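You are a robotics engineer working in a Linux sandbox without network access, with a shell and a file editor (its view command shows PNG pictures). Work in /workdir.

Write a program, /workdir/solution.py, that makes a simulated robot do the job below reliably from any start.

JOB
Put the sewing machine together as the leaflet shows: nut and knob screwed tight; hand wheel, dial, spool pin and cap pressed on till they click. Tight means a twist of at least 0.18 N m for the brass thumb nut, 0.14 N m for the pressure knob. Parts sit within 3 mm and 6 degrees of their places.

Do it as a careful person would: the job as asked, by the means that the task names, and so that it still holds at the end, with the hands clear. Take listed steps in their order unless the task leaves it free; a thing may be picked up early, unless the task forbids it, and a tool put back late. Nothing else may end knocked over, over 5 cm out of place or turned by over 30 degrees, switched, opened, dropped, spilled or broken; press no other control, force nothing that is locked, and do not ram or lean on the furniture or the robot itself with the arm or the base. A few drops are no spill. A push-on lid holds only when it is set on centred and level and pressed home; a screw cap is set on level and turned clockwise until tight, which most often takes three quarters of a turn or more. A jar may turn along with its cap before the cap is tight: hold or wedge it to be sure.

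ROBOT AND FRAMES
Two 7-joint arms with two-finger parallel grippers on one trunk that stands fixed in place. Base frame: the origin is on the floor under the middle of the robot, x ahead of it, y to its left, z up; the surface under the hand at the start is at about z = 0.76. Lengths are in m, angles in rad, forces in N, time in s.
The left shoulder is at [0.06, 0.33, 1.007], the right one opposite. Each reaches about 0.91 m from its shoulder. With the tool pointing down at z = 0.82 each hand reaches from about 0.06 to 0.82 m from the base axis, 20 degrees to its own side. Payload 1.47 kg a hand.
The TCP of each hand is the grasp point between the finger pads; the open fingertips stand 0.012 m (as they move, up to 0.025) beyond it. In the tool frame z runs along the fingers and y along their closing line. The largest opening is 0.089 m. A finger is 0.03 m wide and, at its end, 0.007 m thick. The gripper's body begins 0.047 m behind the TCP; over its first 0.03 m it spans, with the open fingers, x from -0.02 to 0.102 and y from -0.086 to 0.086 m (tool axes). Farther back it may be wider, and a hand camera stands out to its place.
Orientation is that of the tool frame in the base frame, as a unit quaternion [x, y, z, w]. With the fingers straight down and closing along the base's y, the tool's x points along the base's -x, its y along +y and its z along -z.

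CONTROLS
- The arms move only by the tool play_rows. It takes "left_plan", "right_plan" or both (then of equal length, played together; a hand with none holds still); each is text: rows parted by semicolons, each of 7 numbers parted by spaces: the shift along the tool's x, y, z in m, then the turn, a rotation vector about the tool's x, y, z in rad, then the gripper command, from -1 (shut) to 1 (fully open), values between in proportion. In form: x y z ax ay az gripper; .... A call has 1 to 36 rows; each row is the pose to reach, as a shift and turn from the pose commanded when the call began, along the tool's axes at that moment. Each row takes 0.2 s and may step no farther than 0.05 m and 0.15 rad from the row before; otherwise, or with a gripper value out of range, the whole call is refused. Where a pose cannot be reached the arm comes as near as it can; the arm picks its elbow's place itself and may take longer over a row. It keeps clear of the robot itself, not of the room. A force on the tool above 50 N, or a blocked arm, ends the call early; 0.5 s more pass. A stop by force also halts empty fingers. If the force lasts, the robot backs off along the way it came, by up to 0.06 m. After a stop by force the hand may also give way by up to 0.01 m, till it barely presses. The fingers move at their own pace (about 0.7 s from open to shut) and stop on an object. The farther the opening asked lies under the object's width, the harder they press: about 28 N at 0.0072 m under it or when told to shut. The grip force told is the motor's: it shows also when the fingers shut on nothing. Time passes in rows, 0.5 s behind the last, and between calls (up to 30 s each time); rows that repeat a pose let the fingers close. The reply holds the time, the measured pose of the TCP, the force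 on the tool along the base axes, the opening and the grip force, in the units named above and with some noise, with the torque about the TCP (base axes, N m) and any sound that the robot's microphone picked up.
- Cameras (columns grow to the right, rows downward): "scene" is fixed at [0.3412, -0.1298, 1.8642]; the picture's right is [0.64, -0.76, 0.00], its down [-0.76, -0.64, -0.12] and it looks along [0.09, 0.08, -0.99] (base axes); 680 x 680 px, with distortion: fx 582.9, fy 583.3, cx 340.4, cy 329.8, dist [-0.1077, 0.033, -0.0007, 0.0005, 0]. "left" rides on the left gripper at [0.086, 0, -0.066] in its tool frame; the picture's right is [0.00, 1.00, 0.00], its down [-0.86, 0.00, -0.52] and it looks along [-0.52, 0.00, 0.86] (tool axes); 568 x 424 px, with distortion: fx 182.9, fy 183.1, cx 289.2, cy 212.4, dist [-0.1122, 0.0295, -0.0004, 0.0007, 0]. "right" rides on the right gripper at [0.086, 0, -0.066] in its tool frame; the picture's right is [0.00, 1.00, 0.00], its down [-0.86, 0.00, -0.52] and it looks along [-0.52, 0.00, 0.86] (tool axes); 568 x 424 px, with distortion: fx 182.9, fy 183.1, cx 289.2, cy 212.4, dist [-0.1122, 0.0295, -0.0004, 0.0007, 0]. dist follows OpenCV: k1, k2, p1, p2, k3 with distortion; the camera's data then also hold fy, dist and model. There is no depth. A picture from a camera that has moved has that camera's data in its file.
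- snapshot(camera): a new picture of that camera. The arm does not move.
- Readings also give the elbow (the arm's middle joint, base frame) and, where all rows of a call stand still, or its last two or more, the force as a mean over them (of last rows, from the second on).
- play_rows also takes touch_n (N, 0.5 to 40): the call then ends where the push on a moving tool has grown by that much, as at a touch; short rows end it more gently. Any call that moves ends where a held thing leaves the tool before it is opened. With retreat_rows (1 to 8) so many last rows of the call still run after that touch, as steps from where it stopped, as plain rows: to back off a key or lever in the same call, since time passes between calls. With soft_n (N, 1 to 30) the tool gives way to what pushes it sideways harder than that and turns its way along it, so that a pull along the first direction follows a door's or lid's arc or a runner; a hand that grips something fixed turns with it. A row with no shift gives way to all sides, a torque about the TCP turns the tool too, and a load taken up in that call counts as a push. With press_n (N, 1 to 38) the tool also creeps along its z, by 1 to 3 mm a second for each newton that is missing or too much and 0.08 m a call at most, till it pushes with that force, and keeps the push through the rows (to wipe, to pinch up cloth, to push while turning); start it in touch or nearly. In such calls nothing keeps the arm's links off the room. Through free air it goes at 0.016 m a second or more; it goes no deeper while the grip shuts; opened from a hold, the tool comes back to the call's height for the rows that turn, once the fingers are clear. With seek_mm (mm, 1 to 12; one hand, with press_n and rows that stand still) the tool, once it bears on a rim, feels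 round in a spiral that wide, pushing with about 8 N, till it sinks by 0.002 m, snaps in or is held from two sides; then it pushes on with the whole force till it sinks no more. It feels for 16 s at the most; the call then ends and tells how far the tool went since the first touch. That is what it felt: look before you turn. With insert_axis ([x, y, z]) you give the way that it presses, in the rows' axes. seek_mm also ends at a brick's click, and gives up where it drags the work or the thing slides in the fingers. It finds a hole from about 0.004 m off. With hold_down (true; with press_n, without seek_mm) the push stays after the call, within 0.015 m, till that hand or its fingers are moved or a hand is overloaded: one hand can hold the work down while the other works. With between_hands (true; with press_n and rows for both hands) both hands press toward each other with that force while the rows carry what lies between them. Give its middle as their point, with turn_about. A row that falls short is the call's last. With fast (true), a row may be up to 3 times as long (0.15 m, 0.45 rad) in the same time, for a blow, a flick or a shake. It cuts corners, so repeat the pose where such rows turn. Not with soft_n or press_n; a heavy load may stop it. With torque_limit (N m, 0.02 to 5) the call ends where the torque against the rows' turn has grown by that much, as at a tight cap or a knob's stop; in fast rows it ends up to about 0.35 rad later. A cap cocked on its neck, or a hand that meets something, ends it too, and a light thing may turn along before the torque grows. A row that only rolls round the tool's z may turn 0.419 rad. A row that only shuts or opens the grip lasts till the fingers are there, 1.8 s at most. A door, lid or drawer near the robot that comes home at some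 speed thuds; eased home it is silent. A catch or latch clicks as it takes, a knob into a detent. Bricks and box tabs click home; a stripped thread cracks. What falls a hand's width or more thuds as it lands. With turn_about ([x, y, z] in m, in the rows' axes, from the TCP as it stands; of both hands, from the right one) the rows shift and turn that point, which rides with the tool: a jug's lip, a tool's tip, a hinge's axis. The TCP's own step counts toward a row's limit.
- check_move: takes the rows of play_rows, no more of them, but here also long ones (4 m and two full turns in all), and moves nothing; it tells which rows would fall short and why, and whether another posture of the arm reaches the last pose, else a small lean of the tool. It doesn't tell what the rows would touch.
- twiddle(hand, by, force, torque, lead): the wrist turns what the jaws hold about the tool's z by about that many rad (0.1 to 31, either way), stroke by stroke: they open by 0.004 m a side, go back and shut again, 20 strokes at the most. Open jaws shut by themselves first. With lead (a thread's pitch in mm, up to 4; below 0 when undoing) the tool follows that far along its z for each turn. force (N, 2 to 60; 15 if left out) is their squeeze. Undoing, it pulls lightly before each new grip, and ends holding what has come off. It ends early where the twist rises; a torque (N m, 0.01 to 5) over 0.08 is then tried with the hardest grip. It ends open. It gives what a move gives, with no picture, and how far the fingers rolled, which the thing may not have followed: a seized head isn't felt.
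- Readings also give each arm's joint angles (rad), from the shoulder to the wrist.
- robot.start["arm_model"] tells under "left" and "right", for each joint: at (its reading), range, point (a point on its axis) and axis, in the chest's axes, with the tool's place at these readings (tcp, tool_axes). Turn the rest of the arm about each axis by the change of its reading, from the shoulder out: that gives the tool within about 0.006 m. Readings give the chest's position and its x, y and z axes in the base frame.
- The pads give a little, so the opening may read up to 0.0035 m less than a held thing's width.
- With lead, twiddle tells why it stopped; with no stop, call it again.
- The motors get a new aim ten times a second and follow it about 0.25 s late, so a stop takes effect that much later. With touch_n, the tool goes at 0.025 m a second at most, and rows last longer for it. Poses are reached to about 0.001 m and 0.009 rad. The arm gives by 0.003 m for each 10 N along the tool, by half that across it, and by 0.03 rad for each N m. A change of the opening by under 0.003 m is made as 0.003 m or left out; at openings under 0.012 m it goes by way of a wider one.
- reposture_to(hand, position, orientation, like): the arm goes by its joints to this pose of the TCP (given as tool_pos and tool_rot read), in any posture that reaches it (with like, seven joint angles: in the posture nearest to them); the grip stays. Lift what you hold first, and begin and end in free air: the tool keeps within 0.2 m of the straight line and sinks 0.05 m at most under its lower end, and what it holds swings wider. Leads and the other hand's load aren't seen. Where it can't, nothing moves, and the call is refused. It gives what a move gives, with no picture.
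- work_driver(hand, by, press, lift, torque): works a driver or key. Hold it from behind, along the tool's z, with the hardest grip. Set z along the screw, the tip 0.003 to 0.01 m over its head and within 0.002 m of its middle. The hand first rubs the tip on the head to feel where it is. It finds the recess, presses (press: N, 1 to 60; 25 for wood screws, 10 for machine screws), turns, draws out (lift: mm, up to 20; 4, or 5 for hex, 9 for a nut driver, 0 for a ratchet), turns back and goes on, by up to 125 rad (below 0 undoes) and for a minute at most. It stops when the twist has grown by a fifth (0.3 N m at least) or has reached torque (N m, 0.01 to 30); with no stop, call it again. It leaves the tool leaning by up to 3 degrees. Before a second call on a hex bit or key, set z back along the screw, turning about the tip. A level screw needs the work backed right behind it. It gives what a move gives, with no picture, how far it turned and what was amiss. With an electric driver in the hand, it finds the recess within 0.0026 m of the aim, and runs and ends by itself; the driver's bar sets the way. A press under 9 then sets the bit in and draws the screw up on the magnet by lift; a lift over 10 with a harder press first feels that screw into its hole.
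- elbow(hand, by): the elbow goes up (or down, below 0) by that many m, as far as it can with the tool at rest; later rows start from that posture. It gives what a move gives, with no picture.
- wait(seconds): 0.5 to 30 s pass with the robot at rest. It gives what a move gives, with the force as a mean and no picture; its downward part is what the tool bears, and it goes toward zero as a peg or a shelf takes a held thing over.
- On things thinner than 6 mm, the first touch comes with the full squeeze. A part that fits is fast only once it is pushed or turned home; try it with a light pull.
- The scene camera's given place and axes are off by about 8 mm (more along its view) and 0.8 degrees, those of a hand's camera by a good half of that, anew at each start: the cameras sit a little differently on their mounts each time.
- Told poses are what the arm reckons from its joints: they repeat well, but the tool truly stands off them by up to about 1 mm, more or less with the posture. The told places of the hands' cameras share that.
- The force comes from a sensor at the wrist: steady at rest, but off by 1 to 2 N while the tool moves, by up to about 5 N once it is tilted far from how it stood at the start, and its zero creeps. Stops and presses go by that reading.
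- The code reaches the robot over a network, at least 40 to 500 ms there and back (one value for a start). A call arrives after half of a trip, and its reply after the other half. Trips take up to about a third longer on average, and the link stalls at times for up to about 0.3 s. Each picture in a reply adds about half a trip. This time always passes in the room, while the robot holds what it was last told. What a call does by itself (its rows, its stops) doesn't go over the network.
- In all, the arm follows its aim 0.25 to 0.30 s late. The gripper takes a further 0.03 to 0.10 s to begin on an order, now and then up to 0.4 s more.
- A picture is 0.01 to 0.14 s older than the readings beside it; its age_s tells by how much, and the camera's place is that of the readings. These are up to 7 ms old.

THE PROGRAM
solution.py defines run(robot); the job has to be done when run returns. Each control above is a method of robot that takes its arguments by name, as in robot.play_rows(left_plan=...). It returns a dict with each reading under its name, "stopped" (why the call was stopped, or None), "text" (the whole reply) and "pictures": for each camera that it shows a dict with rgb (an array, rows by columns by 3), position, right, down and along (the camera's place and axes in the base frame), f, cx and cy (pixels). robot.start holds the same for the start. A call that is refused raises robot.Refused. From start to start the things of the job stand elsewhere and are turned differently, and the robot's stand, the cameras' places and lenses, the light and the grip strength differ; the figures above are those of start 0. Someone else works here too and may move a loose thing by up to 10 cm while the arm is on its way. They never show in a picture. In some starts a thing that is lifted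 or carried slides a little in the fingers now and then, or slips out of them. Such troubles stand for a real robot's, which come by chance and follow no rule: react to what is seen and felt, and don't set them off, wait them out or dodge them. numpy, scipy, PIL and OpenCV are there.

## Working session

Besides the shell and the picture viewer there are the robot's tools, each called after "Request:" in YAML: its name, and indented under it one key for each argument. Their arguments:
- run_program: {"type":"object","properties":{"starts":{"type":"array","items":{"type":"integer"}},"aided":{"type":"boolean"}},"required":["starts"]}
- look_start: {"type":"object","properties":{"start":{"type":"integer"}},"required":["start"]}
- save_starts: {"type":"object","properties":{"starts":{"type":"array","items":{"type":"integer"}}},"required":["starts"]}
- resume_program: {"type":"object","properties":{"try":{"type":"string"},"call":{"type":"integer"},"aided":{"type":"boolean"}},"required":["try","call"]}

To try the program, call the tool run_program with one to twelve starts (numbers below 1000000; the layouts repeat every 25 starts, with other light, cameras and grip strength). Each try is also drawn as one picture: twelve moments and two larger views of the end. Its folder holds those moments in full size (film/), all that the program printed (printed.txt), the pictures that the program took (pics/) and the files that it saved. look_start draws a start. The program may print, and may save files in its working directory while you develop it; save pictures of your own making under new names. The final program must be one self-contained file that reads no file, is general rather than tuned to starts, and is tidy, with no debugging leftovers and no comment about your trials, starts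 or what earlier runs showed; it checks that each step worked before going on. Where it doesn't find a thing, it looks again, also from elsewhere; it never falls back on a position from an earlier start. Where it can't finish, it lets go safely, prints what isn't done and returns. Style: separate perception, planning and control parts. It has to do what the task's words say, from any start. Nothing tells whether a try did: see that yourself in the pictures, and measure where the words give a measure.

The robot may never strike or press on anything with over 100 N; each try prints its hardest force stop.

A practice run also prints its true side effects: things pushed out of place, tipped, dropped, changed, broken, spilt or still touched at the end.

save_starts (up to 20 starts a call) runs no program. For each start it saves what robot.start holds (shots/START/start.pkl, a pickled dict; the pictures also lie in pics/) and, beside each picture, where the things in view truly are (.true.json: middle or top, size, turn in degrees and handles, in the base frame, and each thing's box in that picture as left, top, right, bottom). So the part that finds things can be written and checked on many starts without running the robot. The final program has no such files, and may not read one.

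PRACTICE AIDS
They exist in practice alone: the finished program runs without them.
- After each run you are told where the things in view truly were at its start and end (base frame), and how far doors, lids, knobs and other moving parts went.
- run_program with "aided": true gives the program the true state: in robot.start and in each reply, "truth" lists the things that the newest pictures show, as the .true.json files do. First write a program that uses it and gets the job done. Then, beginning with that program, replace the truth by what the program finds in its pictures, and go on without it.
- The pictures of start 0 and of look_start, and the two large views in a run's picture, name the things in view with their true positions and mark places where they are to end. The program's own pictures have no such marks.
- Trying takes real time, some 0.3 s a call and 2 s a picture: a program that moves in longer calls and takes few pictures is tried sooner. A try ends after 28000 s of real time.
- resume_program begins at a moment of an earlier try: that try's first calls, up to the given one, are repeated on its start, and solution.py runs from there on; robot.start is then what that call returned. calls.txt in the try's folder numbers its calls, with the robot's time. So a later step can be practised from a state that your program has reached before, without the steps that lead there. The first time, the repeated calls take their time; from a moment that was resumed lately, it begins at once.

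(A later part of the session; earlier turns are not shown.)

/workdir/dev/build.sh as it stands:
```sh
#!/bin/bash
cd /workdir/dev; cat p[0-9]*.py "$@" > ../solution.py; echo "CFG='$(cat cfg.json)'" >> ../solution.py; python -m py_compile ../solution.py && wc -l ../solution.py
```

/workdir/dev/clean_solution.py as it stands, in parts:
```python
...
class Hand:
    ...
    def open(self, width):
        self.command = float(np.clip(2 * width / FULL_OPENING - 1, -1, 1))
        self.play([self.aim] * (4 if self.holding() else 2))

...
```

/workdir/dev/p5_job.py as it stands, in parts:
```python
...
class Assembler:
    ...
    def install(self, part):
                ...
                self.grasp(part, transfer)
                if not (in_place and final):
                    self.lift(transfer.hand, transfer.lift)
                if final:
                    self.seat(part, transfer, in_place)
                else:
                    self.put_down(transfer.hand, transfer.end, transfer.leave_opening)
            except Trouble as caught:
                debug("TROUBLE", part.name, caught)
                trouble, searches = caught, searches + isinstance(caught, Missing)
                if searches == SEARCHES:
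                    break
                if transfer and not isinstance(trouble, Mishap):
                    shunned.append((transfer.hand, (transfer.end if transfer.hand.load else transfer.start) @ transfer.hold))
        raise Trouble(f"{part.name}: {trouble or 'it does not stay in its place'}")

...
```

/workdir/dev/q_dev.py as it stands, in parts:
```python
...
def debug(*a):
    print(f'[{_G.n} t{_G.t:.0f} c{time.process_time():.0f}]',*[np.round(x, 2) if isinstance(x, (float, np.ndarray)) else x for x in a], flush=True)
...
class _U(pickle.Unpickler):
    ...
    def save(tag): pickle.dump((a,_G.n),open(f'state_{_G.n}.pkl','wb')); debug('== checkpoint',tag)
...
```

Request:
run_program:
  starts: [1000,1002,1003,1005,1006,1007,1009,1010,1011,1012]

```text
start 1000: the program ran to its end; ended at 2223 s after 852 calls; force stops 0; side effects: none; picture: runs/033_start1000/film.png
truly, at the start (base frame, m): feed dog middle [0.276, 0.234, 0.773], turned -146.0 degrees; bobbin case middle [0.615, 0.299, 0.77], turned -33.0 degrees; pink bobbin middle [0.262, 0.17, 0.766], turned 49.0 degrees; pink bobbin middle [0.303, 0.09, 0.775], turned 74.0 degrees; needle plate middle [0.555, 0.145, 0.785], turned -90.0 degrees; machine arm middle [0.588, -0.051, 0.834], turned -90.0 degrees; top cover middle [0.28, -0.051, 0.781], turned 85.0 degrees; needle bar middle [0.565, 0.23, 0.836], turned -90.0 degrees; felt pad middle [0.33, -0.25, 0.779], turned -90.0 degrees; pink cotton reel middle [0.489, -0.362, 0.789], turned -170.0 degrees; brass thumb nut middle [0.485, -0.22, 0.776], turned -109.0 degrees; pressure knob middle [0.538, 0.268, 0.777], turned -36.0 degrees; hand wheel middle [0.566, -0.268, 0.805], turned -180.0 degrees; tension dial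 middle [0.325, 0.15, 0.783], turned -90.0 degrees; spool pin middle [0.565, -0.335, 0.805], turned -90.0 degrees; spool cap middle [0.393, -0.25, 0.775], turned -90.0 degrees
truly, at the end (base frame, m): pink bobbin middle [0.468, -0.037, 0.943], turned 163.0 degrees; needle plate middle [0.449, 0.035, 0.813], turned -90.0 degrees; machine arm middle [0.47, -0.05, 0.874], turned -90.0 degrees; top cover middle [0.469, -0.075, 0.937], turned -90.0 degrees; needle bar middle [0.455, 0.035, 0.884], turned 30.0 degrees; felt pad middle [0.469, -0.083, 0.94], turned -165.0 degrees; pink cotton reel middle [0.469, -0.082, 0.962], turned -170.0 degrees; brass thumb nut middle [0.469, -0.134, 0.941], turned 165.0 degrees; pressure knob middle [0.484, 0.036, 0.938], turned 69.0 degrees; hand wheel middle [0.469, -0.161, 0.899], turned -180.0 degrees; tension dial middle [0.441, -0.029, 0.904], turned -90.0 degrees; spool pin middle [0.469, -0.083, 0.959], turned -166.0 degrees; spool cap middle [0.469, -0.083, 0.989], turned 60.0 degrees; blue shorts middle [0.369, 0.691, 0.791], its own corners (two of the hem, then the upper outer ends) [[0.32, 0.707, 0.761], [0.362, 0.591, 0.761], [0.403, 0.64, 0.761], [0.4, 0.685, 0.761]], the middle of its top edge [0.462, 0.721, 0.765], 26% lying open
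The sewing machine is put together.

start 1002: the program ran to its end; ended at 2217 s after 873 calls; force stops 0; side effects: none; picture: runs/033_start1002/film.png
truly, at the start (base frame, m): feed dog middle [0.819, 0.285, 0.768], turned 115.0 degrees; bobbin case middle [0.543, 0.066, 0.773], turned 170.0 degrees; pink bobbin middle [0.81, 0.229, 0.766], turned 70.0 degrees; pink bobbin middle [0.437, 0.175, 0.775], turned 47.0 degrees; needle plate middle [0.705, 0.095, 0.785], turned -90.0 degrees; machine arm middle [0.738, -0.101, 0.834], turned -90.0 degrees; top cover middle [0.427, -0.066, 0.781], turned -85.0 degrees; needle bar middle [0.715, 0.18, 0.836], turned -90.0 degrees; felt pad middle [0.48, -0.3, 0.779], turned -90.0 degrees; pink cotton reel middle [0.727, -0.432, 0.789], turned 151.0 degrees; brass thumb nut middle [0.429, -0.294, 0.772], turned -49.0 degrees; pressure knob middle [0.485, 0.153, 0.777], turned -116.0 degrees; hand wheel middle [0.716, -0.318, 0.805], turned -180.0 degrees; tension dial middle [0.475, 0.1, 0.783], turned -90.0 degrees; spool pin middle [0.715, -0.385, 0.805], turned -90.0 degrees; spool cap middle [0.486, -0.178, 0.775], turned -24.0 degrees
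truly, at the end (base frame, m): pink bobbin middle [0.619, -0.086, 0.943], turned -132.0 degrees; needle plate middle [0.599, -0.014, 0.813], turned -89.0 degrees; machine arm middle [0.62, -0.1, 0.874], turned -90.0 degrees; top cover middle [0.619, -0.125, 0.937], turned -90.0 degrees; needle bar middle [0.605, -0.014, 0.883], turned -120.0 degrees; felt pad middle [0.619, -0.133, 0.94], turned -136.0 degrees; pink cotton reel middle [0.619, -0.132, 0.962], turned 151.0 degrees; brass thumb nut middle [0.619, -0.184, 0.941], turned -124.0 degrees; pressure knob middle [0.635, -0.014, 0.938], turned -67.0 degrees; hand wheel middle [0.619, -0.211, 0.899], turned -180.0 degrees; tension dial middle [0.591, -0.08, 0.904], turned -90.0 degrees; spool pin middle [0.619, -0.133, 0.959], turned -30.0 degrees; spool cap middle [0.619, -0.133, 0.989], turned -129.0 degrees
The sewing machine is put together.

start 1003: the program ran to its end; ended at 2143 s after 893 calls; force stops 0; side effects: none; picture: runs/033_start1003/film.png
truly, at the start (base frame, m): feed dog middle [0.451, 0.24, 0.777], turned -90.0 degrees; bobbin case middle [0.474, 0.191, 0.773], turned -100.0 degrees; pink bobbin middle [0.383, 0.172, 0.775], turned 97.0 degrees; pink bobbin middle [0.608, 0.401, 0.766], turned 104.0 degrees; needle plate middle [0.555, 0.195, 0.785], turned -90.0 degrees; machine arm middle [0.588, -0.001, 0.834], turned -90.0 degrees; top cover middle [0.33, 0.002, 0.79], turned -90.0 degrees; needle bar middle [0.565, 0.28, 0.836], turned -90.0 degrees; felt pad middle [0.33, -0.2, 0.779], turned -90.0 degrees; pink cotton reel middle [0.522, -0.285, 0.789], turned 57.0 degrees; brass thumb nut middle [0.267, 0.002, 0.767], turned -101.0 degrees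; pressure knob middle [0.514, 0.292, 0.777], turned 150.0 degrees; hand wheel middle [0.566, -0.218, 0.805], turned -180.0 degrees; tension dial middle [0.325, 0.2, 0.783], turned -90.0 degrees; spool pin middle [0.565, -0.285, 0.805], turned -90.0 degrees; spool cap middle [0.26, -0.156, 0.766], turned -101.0 degrees
truly, at the end (base frame, m): pink bobbin middle [0.469, 0.014, 0.943], turned -122.0 degrees; needle plate middle [0.449, 0.085, 0.813], turned -90.0 degrees; machine arm middle [0.47, -0.001, 0.874], turned -90.0 degrees; top cover middle [0.468, -0.025, 0.937], turned -90.0 degrees; needle bar middle [0.455, 0.086, 0.884], turned -46.0 degrees; felt pad middle [0.469, -0.033, 0.94], turned 120.0 degrees; brass thumb nut middle [0.469, -0.084, 0.941], turned -83.0 degrees; pressure knob middle [0.486, 0.085, 0.938], turned -46.0 degrees; hand wheel middle [0.468, -0.112, 0.899], turned 180.0 degrees; tension dial middle [0.442, 0.021, 0.904], turned -90.0 degrees; spool pin middle [0.468, -0.033, 0.959], turned -45.0 degrees; spool cap middle [0.468, -0.033, 0.989], turned 139.0 degrees; wrist strap middle [0.576, -0.43, 0.762]
The sewing machine is put together.

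start 1005: the program ran to its end; ended at 1990 s after 797 calls; force stops 0; side effects: none; picture: runs/033_start1005/film.png
truly, at the start (base frame, m): feed dog middle [0.417, 0.201, 0.777], turned 108.0 degrees; bobbin case middle [0.364, 0.253, 0.764], turned 77.0 degrees; pink bobbin middle [0.662, 0.461, 0.766], turned -132.0 degrees; pink bobbin middle [0.409, 0.115, 0.775], turned -173.0 degrees; needle plate middle [0.655, 0.245, 0.785], turned -90.0 degrees; machine arm middle [0.689, 0.049, 0.834], turned -90.0 degrees; top cover middle [0.405, -0.045, 0.788], turned 89.0 degrees; needle bar middle [0.665, 0.33, 0.836], turned -90.0 degrees; felt pad middle [0.43, -0.15, 0.779], turned -90.0 degrees; pink cotton reel middle [0.6, -0.254, 0.789], turned 85.0 degrees; brass thumb nut middle [0.555, -0.15, 0.776], turned -90.0 degrees; pressure knob middle [0.623, 0.327, 0.777], turned 123.0 degrees; hand wheel middle [0.666, -0.168, 0.805], turned 180.0 degrees; tension dial middle [0.425, 0.25, 0.783], turned -90.0 degrees; spool pin middle [0.665, -0.235, 0.805], turned -90.0 degrees; spool cap middle [0.513, -0.132, 0.775], turned -2.0 degrees
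truly, at the end (base frame, m): pink bobbin middle [0.569, 0.063, 0.943], turned -20.0 degrees; needle plate middle [0.55, 0.136, 0.813], turned -90.0 degrees; machine arm middle [0.571, 0.05, 0.874], turned -90.0 degrees; top cover middle [0.569, 0.025, 0.937], turned -90.0 degrees; needle bar middle [0.557, 0.137, 0.884], turned -91.0 degrees; felt pad middle [0.569, 0.018, 0.94], turned -61.0 degrees; pink cotton reel middle [0.569, 0.018, 0.962], turned 114.0 degrees; brass thumb nut middle [0.569, -0.034, 0.941], turned 34.0 degrees; pressure knob middle [0.586, 0.136, 0.938], turned 147.0 degrees; hand wheel middle [0.569, -0.061, 0.899], turned 180.0 degrees; tension dial middle [0.542, 0.071, 0.904], turned -90.0 degrees; spool pin middle [0.569, 0.017, 0.959], turned 44.0 degrees; spool cap middle [0.569, 0.017, 0.989], turned -78.0 degrees
The sewing machine is put together.

start 1006: the program ran to its end; ended at 1932 s after 793 calls; force stops 0; side effects: none; picture: runs/033_start1006/film.png
truly, at the start (base frame, m): feed dog middle [0.501, 0.207, 0.777], turned -22.0 degrees; bobbin case middle [0.362, 0.183, 0.764], turned 170.0 degrees; pink bobbin middle [0.434, 0.193, 0.775], turned 176.0 degrees; pink bobbin middle [0.519, 0.164, 0.775], turned 166.0 degrees; needle plate middle [0.655, 0.145, 0.785], turned -90.0 degrees; machine arm middle [0.688, -0.051, 0.834], turned -90.0 degrees; top cover middle [0.43, -0.048, 0.79], turned -90.0 degrees; needle bar middle [0.665, 0.23, 0.836], turned -90.0 degrees; felt pad middle [0.43, -0.25, 0.779], turned -90.0 degrees; pink cotton reel middle [0.557, -0.345, 0.789], turned -81.0 degrees; brass thumb nut middle [0.364, -0.072, 0.767], turned 38.0 degrees; pressure knob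 middle [0.367, 0.24, 0.768], turned -85.0 degrees; hand wheel middle [0.666, -0.268, 0.805], turned -180.0 degrees; tension dial middle [0.425, 0.15, 0.783], turned -90.0 degrees; spool pin middle [0.665, -0.335, 0.805], turned -90.0 degrees; spool cap middle [0.399, -0.179, 0.775], turned 8.0 degrees
truly, at the end (base frame, m): pink bobbin middle [0.57, -0.037, 0.943], turned -156.0 degrees; needle plate middle [0.549, 0.035, 0.813], turned -90.0 degrees; machine arm middle [0.571, -0.05, 0.874], turned -90.0 degrees; top cover middle [0.57, -0.075, 0.937], turned -90.0 degrees; needle bar middle [0.556, 0.036, 0.884], turned -61.0 degrees; felt pad middle [0.57, -0.082, 0.94], turned 121.0 degrees; pink cotton reel middle [0.57, -0.083, 0.962], turned 129.0 degrees; brass thumb nut middle [0.569, -0.135, 0.941], turned -123.0 degrees; pressure knob middle [0.586, 0.036, 0.938], turned -175.0 degrees; hand wheel middle [0.569, -0.161, 0.899], turned 180.0 degrees; tension dial middle [0.542, -0.029, 0.904], turned -90.0 degrees; spool pin middle [0.57, -0.083, 0.959], turned 14.0 degrees; spool cap middle [0.57, -0.083, 0.989], turned 83.0 degrees
The sewing machine is put together.

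start 1007: the program ran to its end; ended at 2269 s after 805 calls; force stops 0; side effects: none; picture: runs/033_start1007/film.png
truly, at the start (base frame, m): feed dog middle [0.429, 0.122, 0.777], turned -62.0 degrees; bobbin case middle [0.726, 0.271, 0.764], turned 42.0 degrees; pink bobbin middle [0.578, 0.247, 0.775], turned 42.0 degrees; pink bobbin middle [0.302, 0.15, 0.766], turned -28.0 degrees; needle plate middle [0.605, 0.145, 0.785], turned -90.0 degrees; machine arm middle [0.638, -0.051, 0.834], turned -90.0 degrees; top cover middle [0.331, -0.219, 0.782], turned -76.0 degrees; needle bar middle [0.615, 0.23, 0.836], turned -90.0 degrees; felt pad middle [0.38, -0.25, 0.779], turned -90.0 degrees; pink cotton reel middle [0.505, -0.372, 0.789], turned -176.0 degrees; brass thumb nut middle [0.519, -0.213, 0.776], turned 93.0 degrees; pressure knob middle [0.314, 0.304, 0.768], turned 162.0 degrees; hand wheel middle [0.616, -0.268, 0.805], turned -180.0 degrees; tension dial middle [0.375, 0.15, 0.783], turned -90.0 degrees; spool pin middle [0.615, -0.335, 0.805], turned -90.0 degrees; spool cap middle [0.472, -0.239, 0.775], turned 154.0 degrees
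truly, at the end (base frame, m): pink bobbin middle [0.521, -0.036, 0.943], turned 164.0 degrees; needle plate middle [0.5, 0.036, 0.813], turned -90.0 degrees; machine arm middle [0.521, -0.05, 0.874], turned -90.0 degrees; top cover middle [0.52, -0.074, 0.937], turned -90.0 degrees; needle bar middle [0.507, 0.036, 0.884], turned 28.0 degrees; felt pad middle [0.519, -0.082, 0.94], turned 165.0 degrees; pink cotton reel middle [0.52, -0.083, 0.962], turned -146.0 degrees; brass thumb nut middle [0.519, -0.134, 0.941], turned 99.0 degrees; pressure knob middle [0.536, 0.036, 0.938], turned 100.0 degrees; hand wheel middle [0.519, -0.161, 0.899], turned 180.0 degrees; tension dial middle [0.492, -0.029, 0.904], turned -90.0 degrees; spool pin middle [0.52, -0.082, 0.959], turned -136.0 degrees; spool cap middle [0.52, -0.082, 0.989], turned 48.0 degrees
The sewing machine is put together.

start 1009: the program ran to its end; ended at 2326 s after 886 calls; force stops 0; side effects: none; picture: runs/033_start1009/film.png
truly, at the start (base frame, m): feed dog middle [0.456, 0.354, 0.777], turned -77.0 degrees; bobbin case middle [0.328, 0.207, 0.77], turned 0.0 degrees; pink bobbin middle [0.69, 0.475, 0.766], turned 31.0 degrees; pink bobbin middle [0.59, 0.447, 0.771], turned 71.0 degrees; needle plate middle [0.605, 0.295, 0.785], turned -90.0 degrees; machine arm middle [0.639, 0.099, 0.834], turned -90.0 degrees; top cover middle [0.38, 0.102, 0.79], turned -90.0 degrees; needle bar middle [0.615, 0.38, 0.836], turned -90.0 degrees; felt pad middle [0.38, -0.1, 0.779], turned -90.0 degrees; pink cotton reel middle [0.565, -0.191, 0.789], turned 171.0 degrees; brass thumb nut middle [0.397, -0.034, 0.776], turned 36.0 degrees; pressure knob middle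 [0.674, 0.411, 0.777], turned -26.0 degrees; hand wheel middle [0.616, -0.118, 0.805], turned -180.0 degrees; tension dial middle [0.375, 0.3, 0.783], turned -90.0 degrees; spool pin middle [0.615, -0.185, 0.805], turned -90.0 degrees; spool cap middle [0.498, -0.091, 0.775], turned 149.0 degrees
truly, at the end (base frame, m): pink bobbin middle [0.52, 0.114, 0.943], turned -45.0 degrees; needle plate middle [0.5, 0.186, 0.813], turned -91.0 degrees; machine arm middle [0.521, 0.1, 0.874], turned -90.0 degrees; top cover middle [0.52, 0.076, 0.937], turned -90.0 degrees; needle bar middle [0.505, 0.187, 0.883], turned -151.0 degrees; felt pad middle [0.52, 0.067, 0.94], turned 59.0 degrees; pink cotton reel middle [0.52, 0.069, 0.962], turned -166.0 degrees; brass thumb nut middle [0.519, 0.016, 0.941], turned 174.0 degrees; pressure knob middle [0.535, 0.186, 0.938], turned 6.0 degrees; hand wheel middle [0.519, -0.011, 0.899], turned 180.0 degrees; tension dial middle [0.492, 0.121, 0.904], turned -90.0 degrees; spool cap middle [0.52, 0.068, 0.989], turned 164.0 degrees
The sewing machine is put together.

start 1010: the program ran to its end; ended at 2877 s after 1183 calls; force stops 0; side effects: none; picture: runs/033_start1010/film.png
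truly, at the start (base frame, m): feed dog middle [0.363, 0.115, 0.768], turned -63.0 degrees; bobbin case middle [0.415, 0.252, 0.773], turned -137.0 degrees; pink bobbin middle [0.674, 0.322, 0.775], turned 43.0 degrees; pink bobbin middle [0.382, 0.35, 0.766], turned 159.0 degrees; needle plate middle [0.655, 0.195, 0.785], turned -90.0 degrees; machine arm middle [0.688, -0.001, 0.834], turned -90.0 degrees; top cover middle [0.43, 0.002, 0.79], turned -90.0 degrees; needle bar middle [0.665, 0.28, 0.836], turned -90.0 degrees; felt pad middle [0.43, -0.2, 0.779], turned -90.0 degrees; pink cotton reel middle [0.567, -0.318, 0.789], turned -127.0 degrees; brass thumb nut middle [0.409, -0.13, 0.776], turned -171.0 degrees; pressure knob middle [0.521, 0.185, 0.777], turned -112.0 degrees; hand wheel middle [0.666, -0.217, 0.805], turned -180.0 degrees; tension dial middle [0.425, 0.2, 0.783], turned -90.0 degrees; spool pin middle [0.665, -0.285, 0.805], turned -90.0 degrees; spool cap middle [0.451, -0.138, 0.775], turned -169.0 degrees
truly, at the end (base frame, m): pink bobbin middle [0.569, 0.014, 0.943], turned 129.0 degrees; needle plate middle [0.55, 0.086, 0.813], turned -90.0 degrees; machine arm middle [0.57, 0.0, 0.874], turned -90.0 degrees; top cover middle [0.569, -0.025, 0.937], turned -90.0 degrees; needle bar middle [0.555, 0.086, 0.884], turned -90.0 degrees; felt pad middle [0.569, -0.033, 0.94], turned 180.0 degrees; pink cotton reel middle [0.569, -0.032, 0.962], turned 175.0 degrees; brass thumb nut middle [0.569, -0.084, 0.941], turned 26.0 degrees; pressure knob middle [0.584, 0.086, 0.938], turned 68.0 degrees; hand wheel middle [0.569, -0.111, 0.899], turned -180.0 degrees; tension dial middle [0.541, 0.021, 0.904], turned -90.0 degrees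; spool pin middle [0.569, -0.033, 0.959], turned -121.0 degrees; spool cap middle [0.569, -0.033, 0.989], turned 177.0 degrees
The sewing machine is put together.

start 1011: the program ran to its end; ended at 1937 s after 798 calls; force stops 0; side effects: none; picture: runs/033_start1011/film.png
truly, at the start (base frame, m): feed dog middle [0.522, 0.125, 0.777], turned 127.0 degrees; bobbin case middle [0.344, 0.222, 0.773], turned 68.0 degrees; pink bobbin middle [0.578, 0.249, 0.775], turned -32.0 degrees; pink bobbin middle [0.371, 0.072, 0.775], turned 78.0 degrees; needle plate middle [0.605, 0.145, 0.785], turned -90.0 degrees; machine arm middle [0.638, -0.051, 0.834], turned -90.0 degrees; top cover middle [0.38, -0.048, 0.79], turned -90.0 degrees; needle bar middle [0.615, 0.23, 0.836], turned -90.0 degrees; felt pad middle [0.38, -0.25, 0.779], turned -90.0 degrees; pink cotton reel middle [0.564, -0.356, 0.789], turned 82.0 degrees; brass thumb nut middle [0.327, -0.109, 0.771], turned 68.0 degrees; pressure knob middle [0.591, 0.368, 0.768], turned 41.0 degrees; hand wheel middle [0.616, -0.268, 0.805], turned -180.0 degrees; tension dial middle [0.375, 0.15, 0.783], turned -90.0 degrees; spool pin middle [0.615, -0.335, 0.805], turned -90.0 degrees; spool cap middle [0.577, -0.216, 0.775], turned 6.0 degrees
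truly, at the end (base frame, m): pink bobbin middle [0.519, -0.038, 0.943], turned 92.0 degrees; needle plate middle [0.5, 0.035, 0.813], turned -90.0 degrees; machine arm middle [0.521, -0.051, 0.874], turned -90.0 degrees; top cover middle [0.519, -0.075, 0.937], turned -91.0 degrees; needle bar middle [0.506, 0.035, 0.884], turned -61.0 degrees; felt pad middle [0.519, -0.083, 0.94], turned -165.0 degrees; pink cotton reel middle [0.519, -0.083, 0.962], turned 126.0 degrees; brass thumb nut middle [0.519, -0.135, 0.941], turned 79.0 degrees; pressure knob middle [0.536, 0.035, 0.938], turned -35.0 degrees; hand wheel middle [0.519, -0.162, 0.899], turned 180.0 degrees; tension dial middle [0.492, -0.03, 0.904], turned -90.0 degrees; spool pin middle [0.519, -0.083, 0.959], turned -61.0 degrees; spool cap middle [0.519, -0.083, 0.989], turned -55.0 degrees
The sewing machine is put together.

start 1012: the program ran to its end; ended at 2172 s after 842 calls; force stops 0; side effects: none; picture: runs/033_start1012/film.png
truly, at the start (base frame, m): feed dog middle [0.377, 0.122, 0.774], turned 41.0 degrees; bobbin case middle [0.389, 0.258, 0.773], turned 6.0 degrees; pink bobbin middle [0.36, 0.075, 0.766], turned 135.0 degrees; pink bobbin middle [0.709, 0.314, 0.775], turned 62.0 degrees; needle plate middle [0.655, 0.195, 0.785], turned -90.0 degrees; machine arm middle [0.688, -0.001, 0.834], turned -90.0 degrees; top cover middle [0.409, -0.067, 0.788], turned -76.0 degrees; needle bar middle [0.665, 0.28, 0.836], turned -90.0 degrees; felt pad middle [0.43, -0.2, 0.779], turned -90.0 degrees; pink cotton reel middle [0.572, -0.314, 0.789], turned 156.0 degrees; brass thumb nut middle [0.591, -0.203, 0.776], turned 110.0 degrees; pressure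 knob middle [0.475, 0.186, 0.777], turned 100.0 degrees; hand wheel middle [0.666, -0.218, 0.805], turned -180.0 degrees; tension dial middle [0.425, 0.2, 0.783], turned -90.0 degrees; spool pin middle [0.665, -0.285, 0.805], turned -90.0 degrees; spool cap middle [0.493, -0.2, 0.775], turned -90.0 degrees
truly, at the end (base frame, m): pink bobbin middle [0.565, 0.015, 0.943], turned -163.0 degrees; needle plate middle [0.544, 0.087, 0.813], turned -89.0 degrees; machine arm middle [0.567, 0.002, 0.874], turned -88.0 degrees; top cover middle [0.566, -0.022, 0.937], turned -88.0 degrees; needle bar middle [0.55, 0.088, 0.884], turned -89.0 degrees; felt pad middle [0.566, -0.031, 0.94], turned 124.0 degrees; pink cotton reel middle [0.566, -0.03, 0.962], turned 114.0 degrees; brass thumb nut middle [0.568, -0.082, 0.941], turned 14.0 degrees; pressure knob middle [0.579, 0.089, 0.938], turned 88.0 degrees; hand wheel middle [0.569, -0.109, 0.899], turned -178.0 degrees; tension dial middle [0.537, 0.022, 0.904], turned -88.0 degrees; spool pin middle [0.566, -0.03, 0.959], turned 151.0 degrees; spool cap middle [0.566, -0.03, 0.989], turned -133.0 degrees
The sewing machine is put together.
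```

```bash
cd /workdir/runs; ls 033_start1010; ls 033_start1010/pics | wc -l; for d in 033_start*; do echo "== $d"; cat $d/printed.txt | tail -5; done; head -c 1500 033_start1010/calls.txt
```

```text
calls.txt
film
film.png
pics
printed.txt
solution.py
436
== 033_start1000
The sewing machine is put together.
== 033_start1002
The sewing machine is put together.
== 033_start1003
The sewing machine is put together.
== 033_start1005
The sewing machine is put together.
== 033_start1006
The sewing machine is put together.
== 033_start1007
The sewing machine is put together.
== 033_start1009
The sewing machine is put together.
== 033_start1010
The sewing machine is put together.
== 033_start1011
The sewing machine is put together.
== 033_start1012
The sewing machine is put together.
1 7.9 s play_rows
2 12.1 s play_rows
3 15.3 s play_rows
4 20.1 s play_rows
5 20.4 s snapshot
6 23.3 s play_rows
7 23.6 s snapshot
8 27.9 s play_rows
9 29.4 s elbow
10 29.7 s snapshot
11 35.7 s play_rows
12 36.0 s snapshot
13 40.3 s play_rows
14 40.6 s snapshot
15 46.4 s play_rows
16 46.6 s snapshot
17 52.1 s play_rows
18 56.7 s play_rows
19 59.9 s play_rows
20 61.7 s play_rows
21 63.9 s play_rows
22 66.9 s play_rows
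23 67.2 s snapshot
24 70.1 s play_rows
25 71.7 s elbow
26 72.0 s snapshot
27 74.9 s play_rows
28 75.2 s snapshot
29 78.0 s play_rows
30 78.3 s snapshot
31 84.3 s play_rows
32 88.3 s play_rows
33 88.6 s snapshot
34 92.3 s play_rows
35 92.6 s snapshot
36 95.6 s play_rows
37 95.9 s snapshot
38 102.1 s play_rows
39 102.4 s snapshot
40 106.9 s play_rows
41 107.3 s snapshot
42 111.5 s play_rows
43 111.8 s snapshot
44 117.2 s play_rows
45 121.3 s play_rows
46 122.8 s elbow
47 125.5 s play_rows
48 127.3 s play_rows
49 129.5 s play_rows
50 131.6 s play_rows
51 131.9 s snapshot
52 135.0 s play_rows
53 135.3 s snapshot
54 138.4 s play_rows
55 138.7 s snapshot
56 141.4 s play_rows
57 141.7 s snapshot
58 174.8 s play_rows
59 175.2 s snapshot
60 180.4 s play_rows
61 181.8 s play_rows
62 182.1 s snapshot
63 200.2 s play_rows
64 202.7 s play_rows
65 203.0 s snapshot
66 204.6 s play_rows
67 207.2 s play_rows
68 208.4 s play_rows
69 210.2 s play_rows
70 210.5 s snapshot
71 213.2 s play_rows
72 213.4 s snapshot
73 217.8 s play_rows
74 218.1 s snapshot
75 220.2 s play_rows
76 221.3 s
```

View /workdir/runs/033_start1010/film.png

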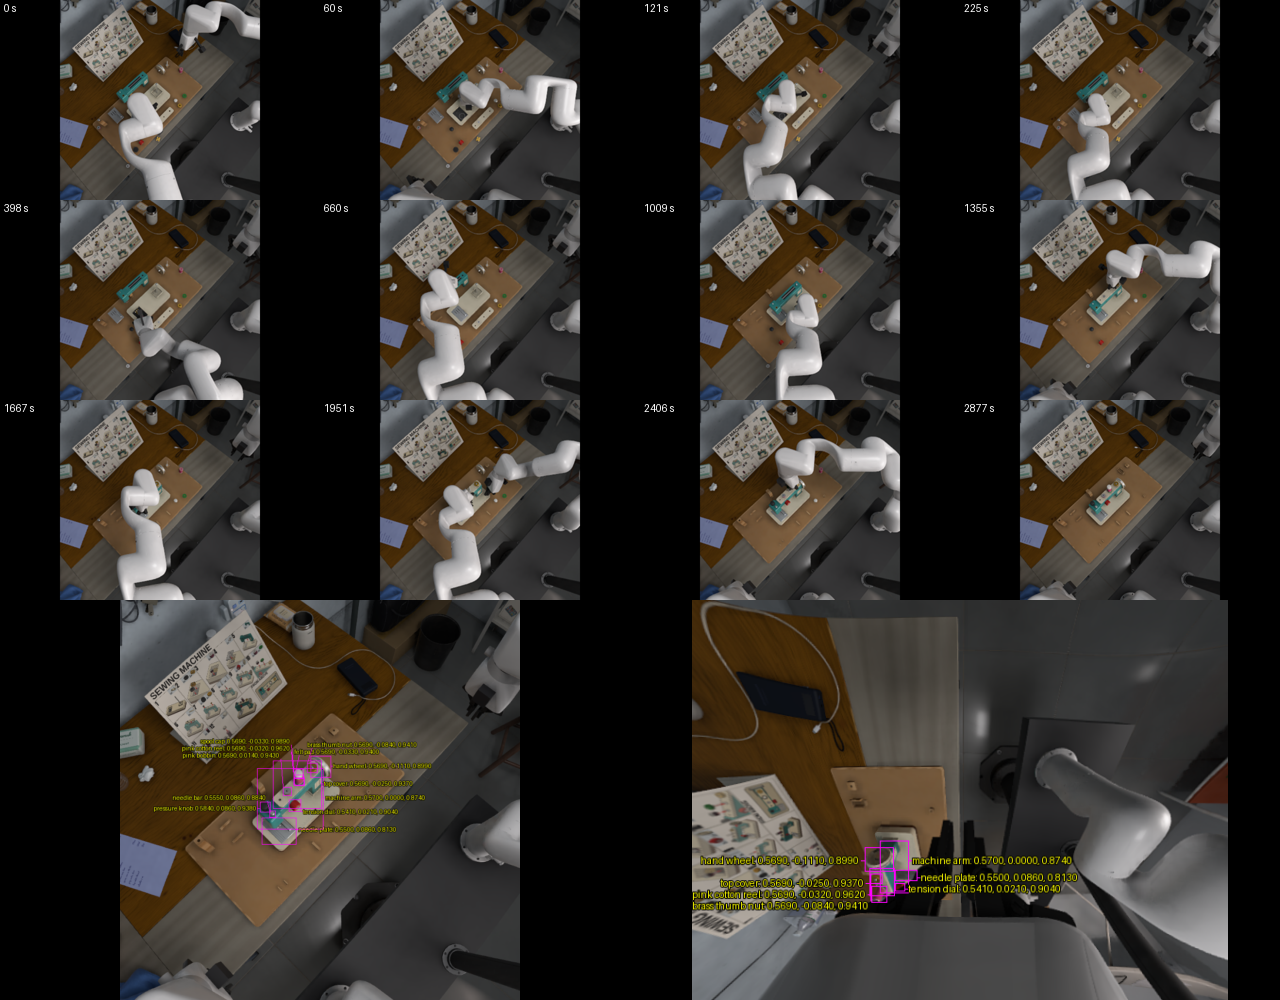

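```bash
cd /workdir/runs/033_start1010; ls pics | grep png | tr '\n' ' ' | head -c 4000; echo; for d in ../033_start*; do echo -n "$d: "; awk '$4=="twiddle"{printf "%s@%d ", $1,$2}' $d/calls.txt; echo; done
```

```text
000_left.png 000_right.png 000_scene.png 007_right.png 010_right.png 014_right.png 017_right.png 019_right.png 022_right.png 032_right.png 035_right.png 038_right.png 041_right.png 045_left.png 048_left.png 050_left.png 053_left.png 055_left.png 058_left.png 068_left.png 070_left.png 073_left.png 075_left.png 078_left.png 081_left.png 085_left.png 090_left.png 093_left.png 095_left.png 1045_right.png 1047_right.png 1050_right.png 1052_right.png 1054_right.png 1059_right.png 1064_right.png 1066_right.png 1071_right.png 1073_right.png 1077_right.png 1081_right.png 1086_right.png 1088_right.png 1090_right.png 109_left.png 112_left.png 1147_right.png 1149_right.png 1152_left.png 1154_left.png 1158_right.png 115_left.png 1160_right.png 1162_right.png 1165_right.png 1170_right.png 1172_right.png 1174_right.png 120_left.png 1234_right.png 1236_right.png 1239_right.png 1241_right.png 1244_right.png 1246_right.png 125_left.png 128_left.png 130_left.png 138_left.png 140_left.png 143_left.png 146_left.png 148_left.png 152_left.png 157_left.png 159_left.png 163_left.png 170_left.png 173_left.png 175_left.png 177_left.png 180_left.png 186_left.png 188_left.png 190_left.png 200_left.png 202_left.png 204_left.png 211_left.png 213_left.png 220_left.png 222_left.png 225_left.png 231_left.png 233_left.png 236_left.png 243_left.png 245_left.png 248_left.png 251_left.png 253_left.png 257_left.png 262_left.png 264_left.png 267_left.png 289_left.png 298_left.png 311_left.png 314_left.png 316_left.png 318_left.png 320_left.png 323_left.png 328_left.png 333_left.png 335_left.png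 338_left.png 343_left.png 345_left.png 347_left.png 361_left.png 414_left.png 466_left.png 472_left.png 474_left.png 478_right.png 483_right.png 485_right.png 487_right.png 502_right.png 515_right.png 517_right.png 519_right.png 521_right.png 525_right.png 530_right.png 532_right.png 534_right.png 594_right.png 596_right.png 599_right.png 602_left.png 604_left.png 607_left.png 610_left.png 615_left.png 617_left.png 620_left.png 639_left.png 641_left.png 644_left.png 647_left.png 649_left.png 652_left.png 656_left.png 661_left.png 663_left.png 665_left.png 674_left.png 676_left.png 680_left.png 684_right.png 686_right.png 688_right.png 691_right.png 696_right.png 698_right.png 700_right.png 724_right.png 727_right.png 729_right.png 734_left.png 736_left.png 738_left.png 740_left.png 743_left.png 748_left.png 750_left.png 752_left.png 784_left.png 786_left.png 788_left.png 790_left.png 814_left.png 816_left.png 820_right.png 823_right.png 825_right.png 829_right.png 834_right.png 836_right.png 838_right.png 874_right.png 877_right.png 880_right.png 886_left.png 888_left.png 890_left.png 892_left.png 894_left.png 896_left.png 898_left.png 900_left.png 904_left.png 909_left.png 911_left.png 913_left.png 920_left.png 922_left.png 926_left.png 928_left.png 930_left.png 933_right.png 935_right.png 938_right.png 943_right.png 945_right.png 947_right.png 
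../033_start1000: 290@787 292@827 294@867 296@897 298@930 300@943 374@1145 376@1184 378@1223 380@1254 382@1278 384@1291 
../033_start1002: 309@759 311@798 313@838 315@878 317@903 319@915 373@1088 375@1128 377@1168 379@1199 381@1233 383@1246 
../033_start1003: 318@784 320@823 322@855 324@893 326@920 328@932 389@1110 391@1149 393@1189 395@1220 397@1243 399@1255 
../033_start1005: 252@614 254@653 256@693 258@734 260@759 262@787 264@800 317@961 319@1001 321@1041 323@1072 325@1096 327@1108 
../033_start1006: 261@620 263@660 265@700 267@742 269@767 271@779 301@876 303@915 305@946 307@984 309@1008 311@1022 
../033_start1007: 270@777 272@817 274@848 276@887 278@914 280@928 313@1042 315@1082 317@1123 319@1155 321@1179 323@1192 
../033_start1009: 271@770 273@801 275@841 277@881 279@907 281@920 341@1099 343@1138 345@1178 347@1218 349@1233 351@1246 
../033_start1010: 529@1237 531@1276 533@1315 535@1355 537@1379 539@1392 571@1504 573@1543 575@1582 577@1613 579@1637 581@1649 
../033_start1011: 281@681 283@719 285@758 287@798 289@826 291@839 324@935 326@975 328@1006 330@1045 332@1070 334@1082 
../033_start1012: 296@823 298@861 300@900 302@941 304@977 306@990 338@1087 340@1125 342@1165 344@1196 346@1218 348@1230 
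```

```bash
cd /workdir/runs/033_start1010/pics; python - <<'EOF'
from PIL import Image, ImageDraw
import glob
fs=sorted(glob.glob('*.png'),key=lambda f:int(f.split('_')[0]))
def sheet(sel,name,cols=6,w=320):
    h=w*424//568
    im=Image.new('RGB',(cols*w,((len(sel)+cols-1)//cols)*h))
    for i,f in enumerate(sel):
        t=Image.open(f).convert('RGB').resize((w,h)); ImageDraw.Draw(t).text((3,3),f,fill=(255,255,0)); im.paste(t,((i%cols)*w,(i//cols)*h))
    im.save(name)
sheet([f for f in fs if 257<=int(f.split('_')[0])<=502],'/tmp/s1.png')
EOF
awk '$1>=320 && $1<=470 {printf "%s:%d%s ",$1,$2,($4=="play_rows"?"":$4)}' ../calls.txt
```

```text
320:870 321:871 322:872 323:874 324:875 325:877 326:878 327:879 328:880 329:882 330:883 331:884 332:886 333:887 334:888 335:890 336:891 337:893 338:894 339:895 340:896 341:898 342:899 343:900 344:902 345:903 346:904 347:905 348:907 349:909 350:910 351:911 352:913 353:914 354:915 355:916 356:918 357:919 358:920 359:922 360:923 361:924 362:926 363:927 364:929 365:930 366:931 367:933 368:934 369:936 370:936snapshot 371:938 372:939 373:941 374:942 375:943 376:944 377:946 378:947 379:949 380:950 381:952 382:953 383:954 384:956 385:957 386:958 387:960 388:961 389:963 390:964 391:966 392:967 393:968 394:969 395:971 396:972 397:974 398:975 399:977 400:978 401:979 402:980 403:982 404:983 405:985 406:987 407:988 408:989 409:991 410:992 411:993 412:994 413:996 414:997 415:999 416:1001 417:1002 418:1003 419:1009 420:1009snapshot 421:1011 422:1013 423:1015 424:1017 425:1019 426:1019snapshot 427:1024 428:1024snapshot 429:1032 430:1033 431:1038 432:1038snapshot 433:1040 434:1043 435:1044 436:1045 437:1046snapshot 438:1048 439:1048snapshot 440:1053 441:1054snapshot 442:1056 443:1057 444:1059 445:1060 446:1061 447:1063 448:1064 449:1066 450:1068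 451:1070 452:1072 453:1074 454:1075 455:1076snapshot 456:1078 457:1079 458:1081 459:1082 460:1083 461:1085 462:1087 463:1088 464:1091 465:1093 466:1095 467:1097 468:1097snapshot 469:1102 470:1102snapshot 
```

View /tmp/s1.png

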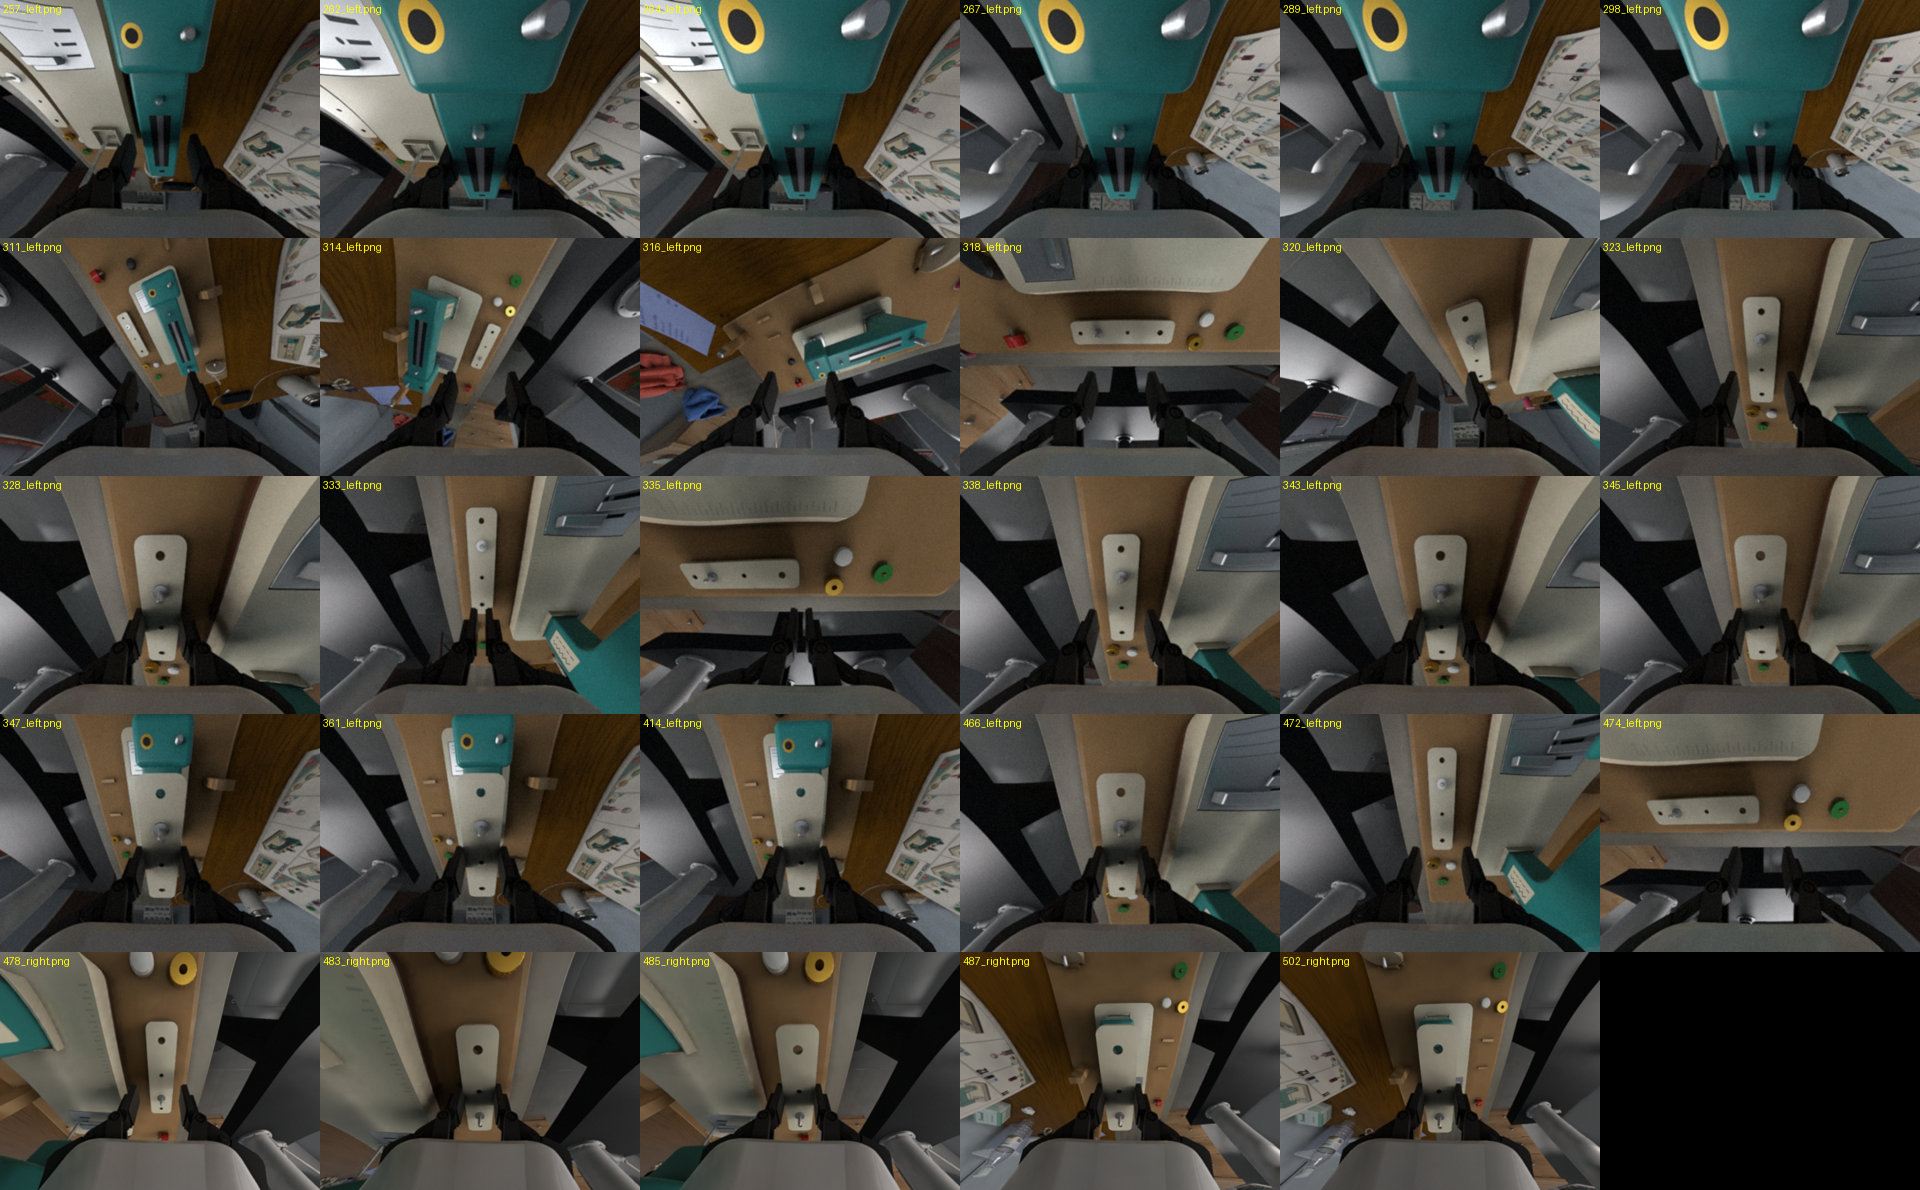

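```bash
cd /workdir/dev; python - <<'EOF'
s=open('/workdir/dev/p5_job.py').read()
a='''                debug("TROUBLE", part.name, caught)
'''
assert s.count(a)==1
open('/workdir/dev/p5_job.py','w').write(s.replace(a,a+'''                print(f"Setback with the {part.name}: {caught}.")
'''))
EOF
cat cfg.json; ./build.sh q_dev.py; df -h /workdir | tail -1
```

```text
{"until":null,"state":null}
3036 ../solution.py
/dev/vda        252G   15G   67G  18% /
```

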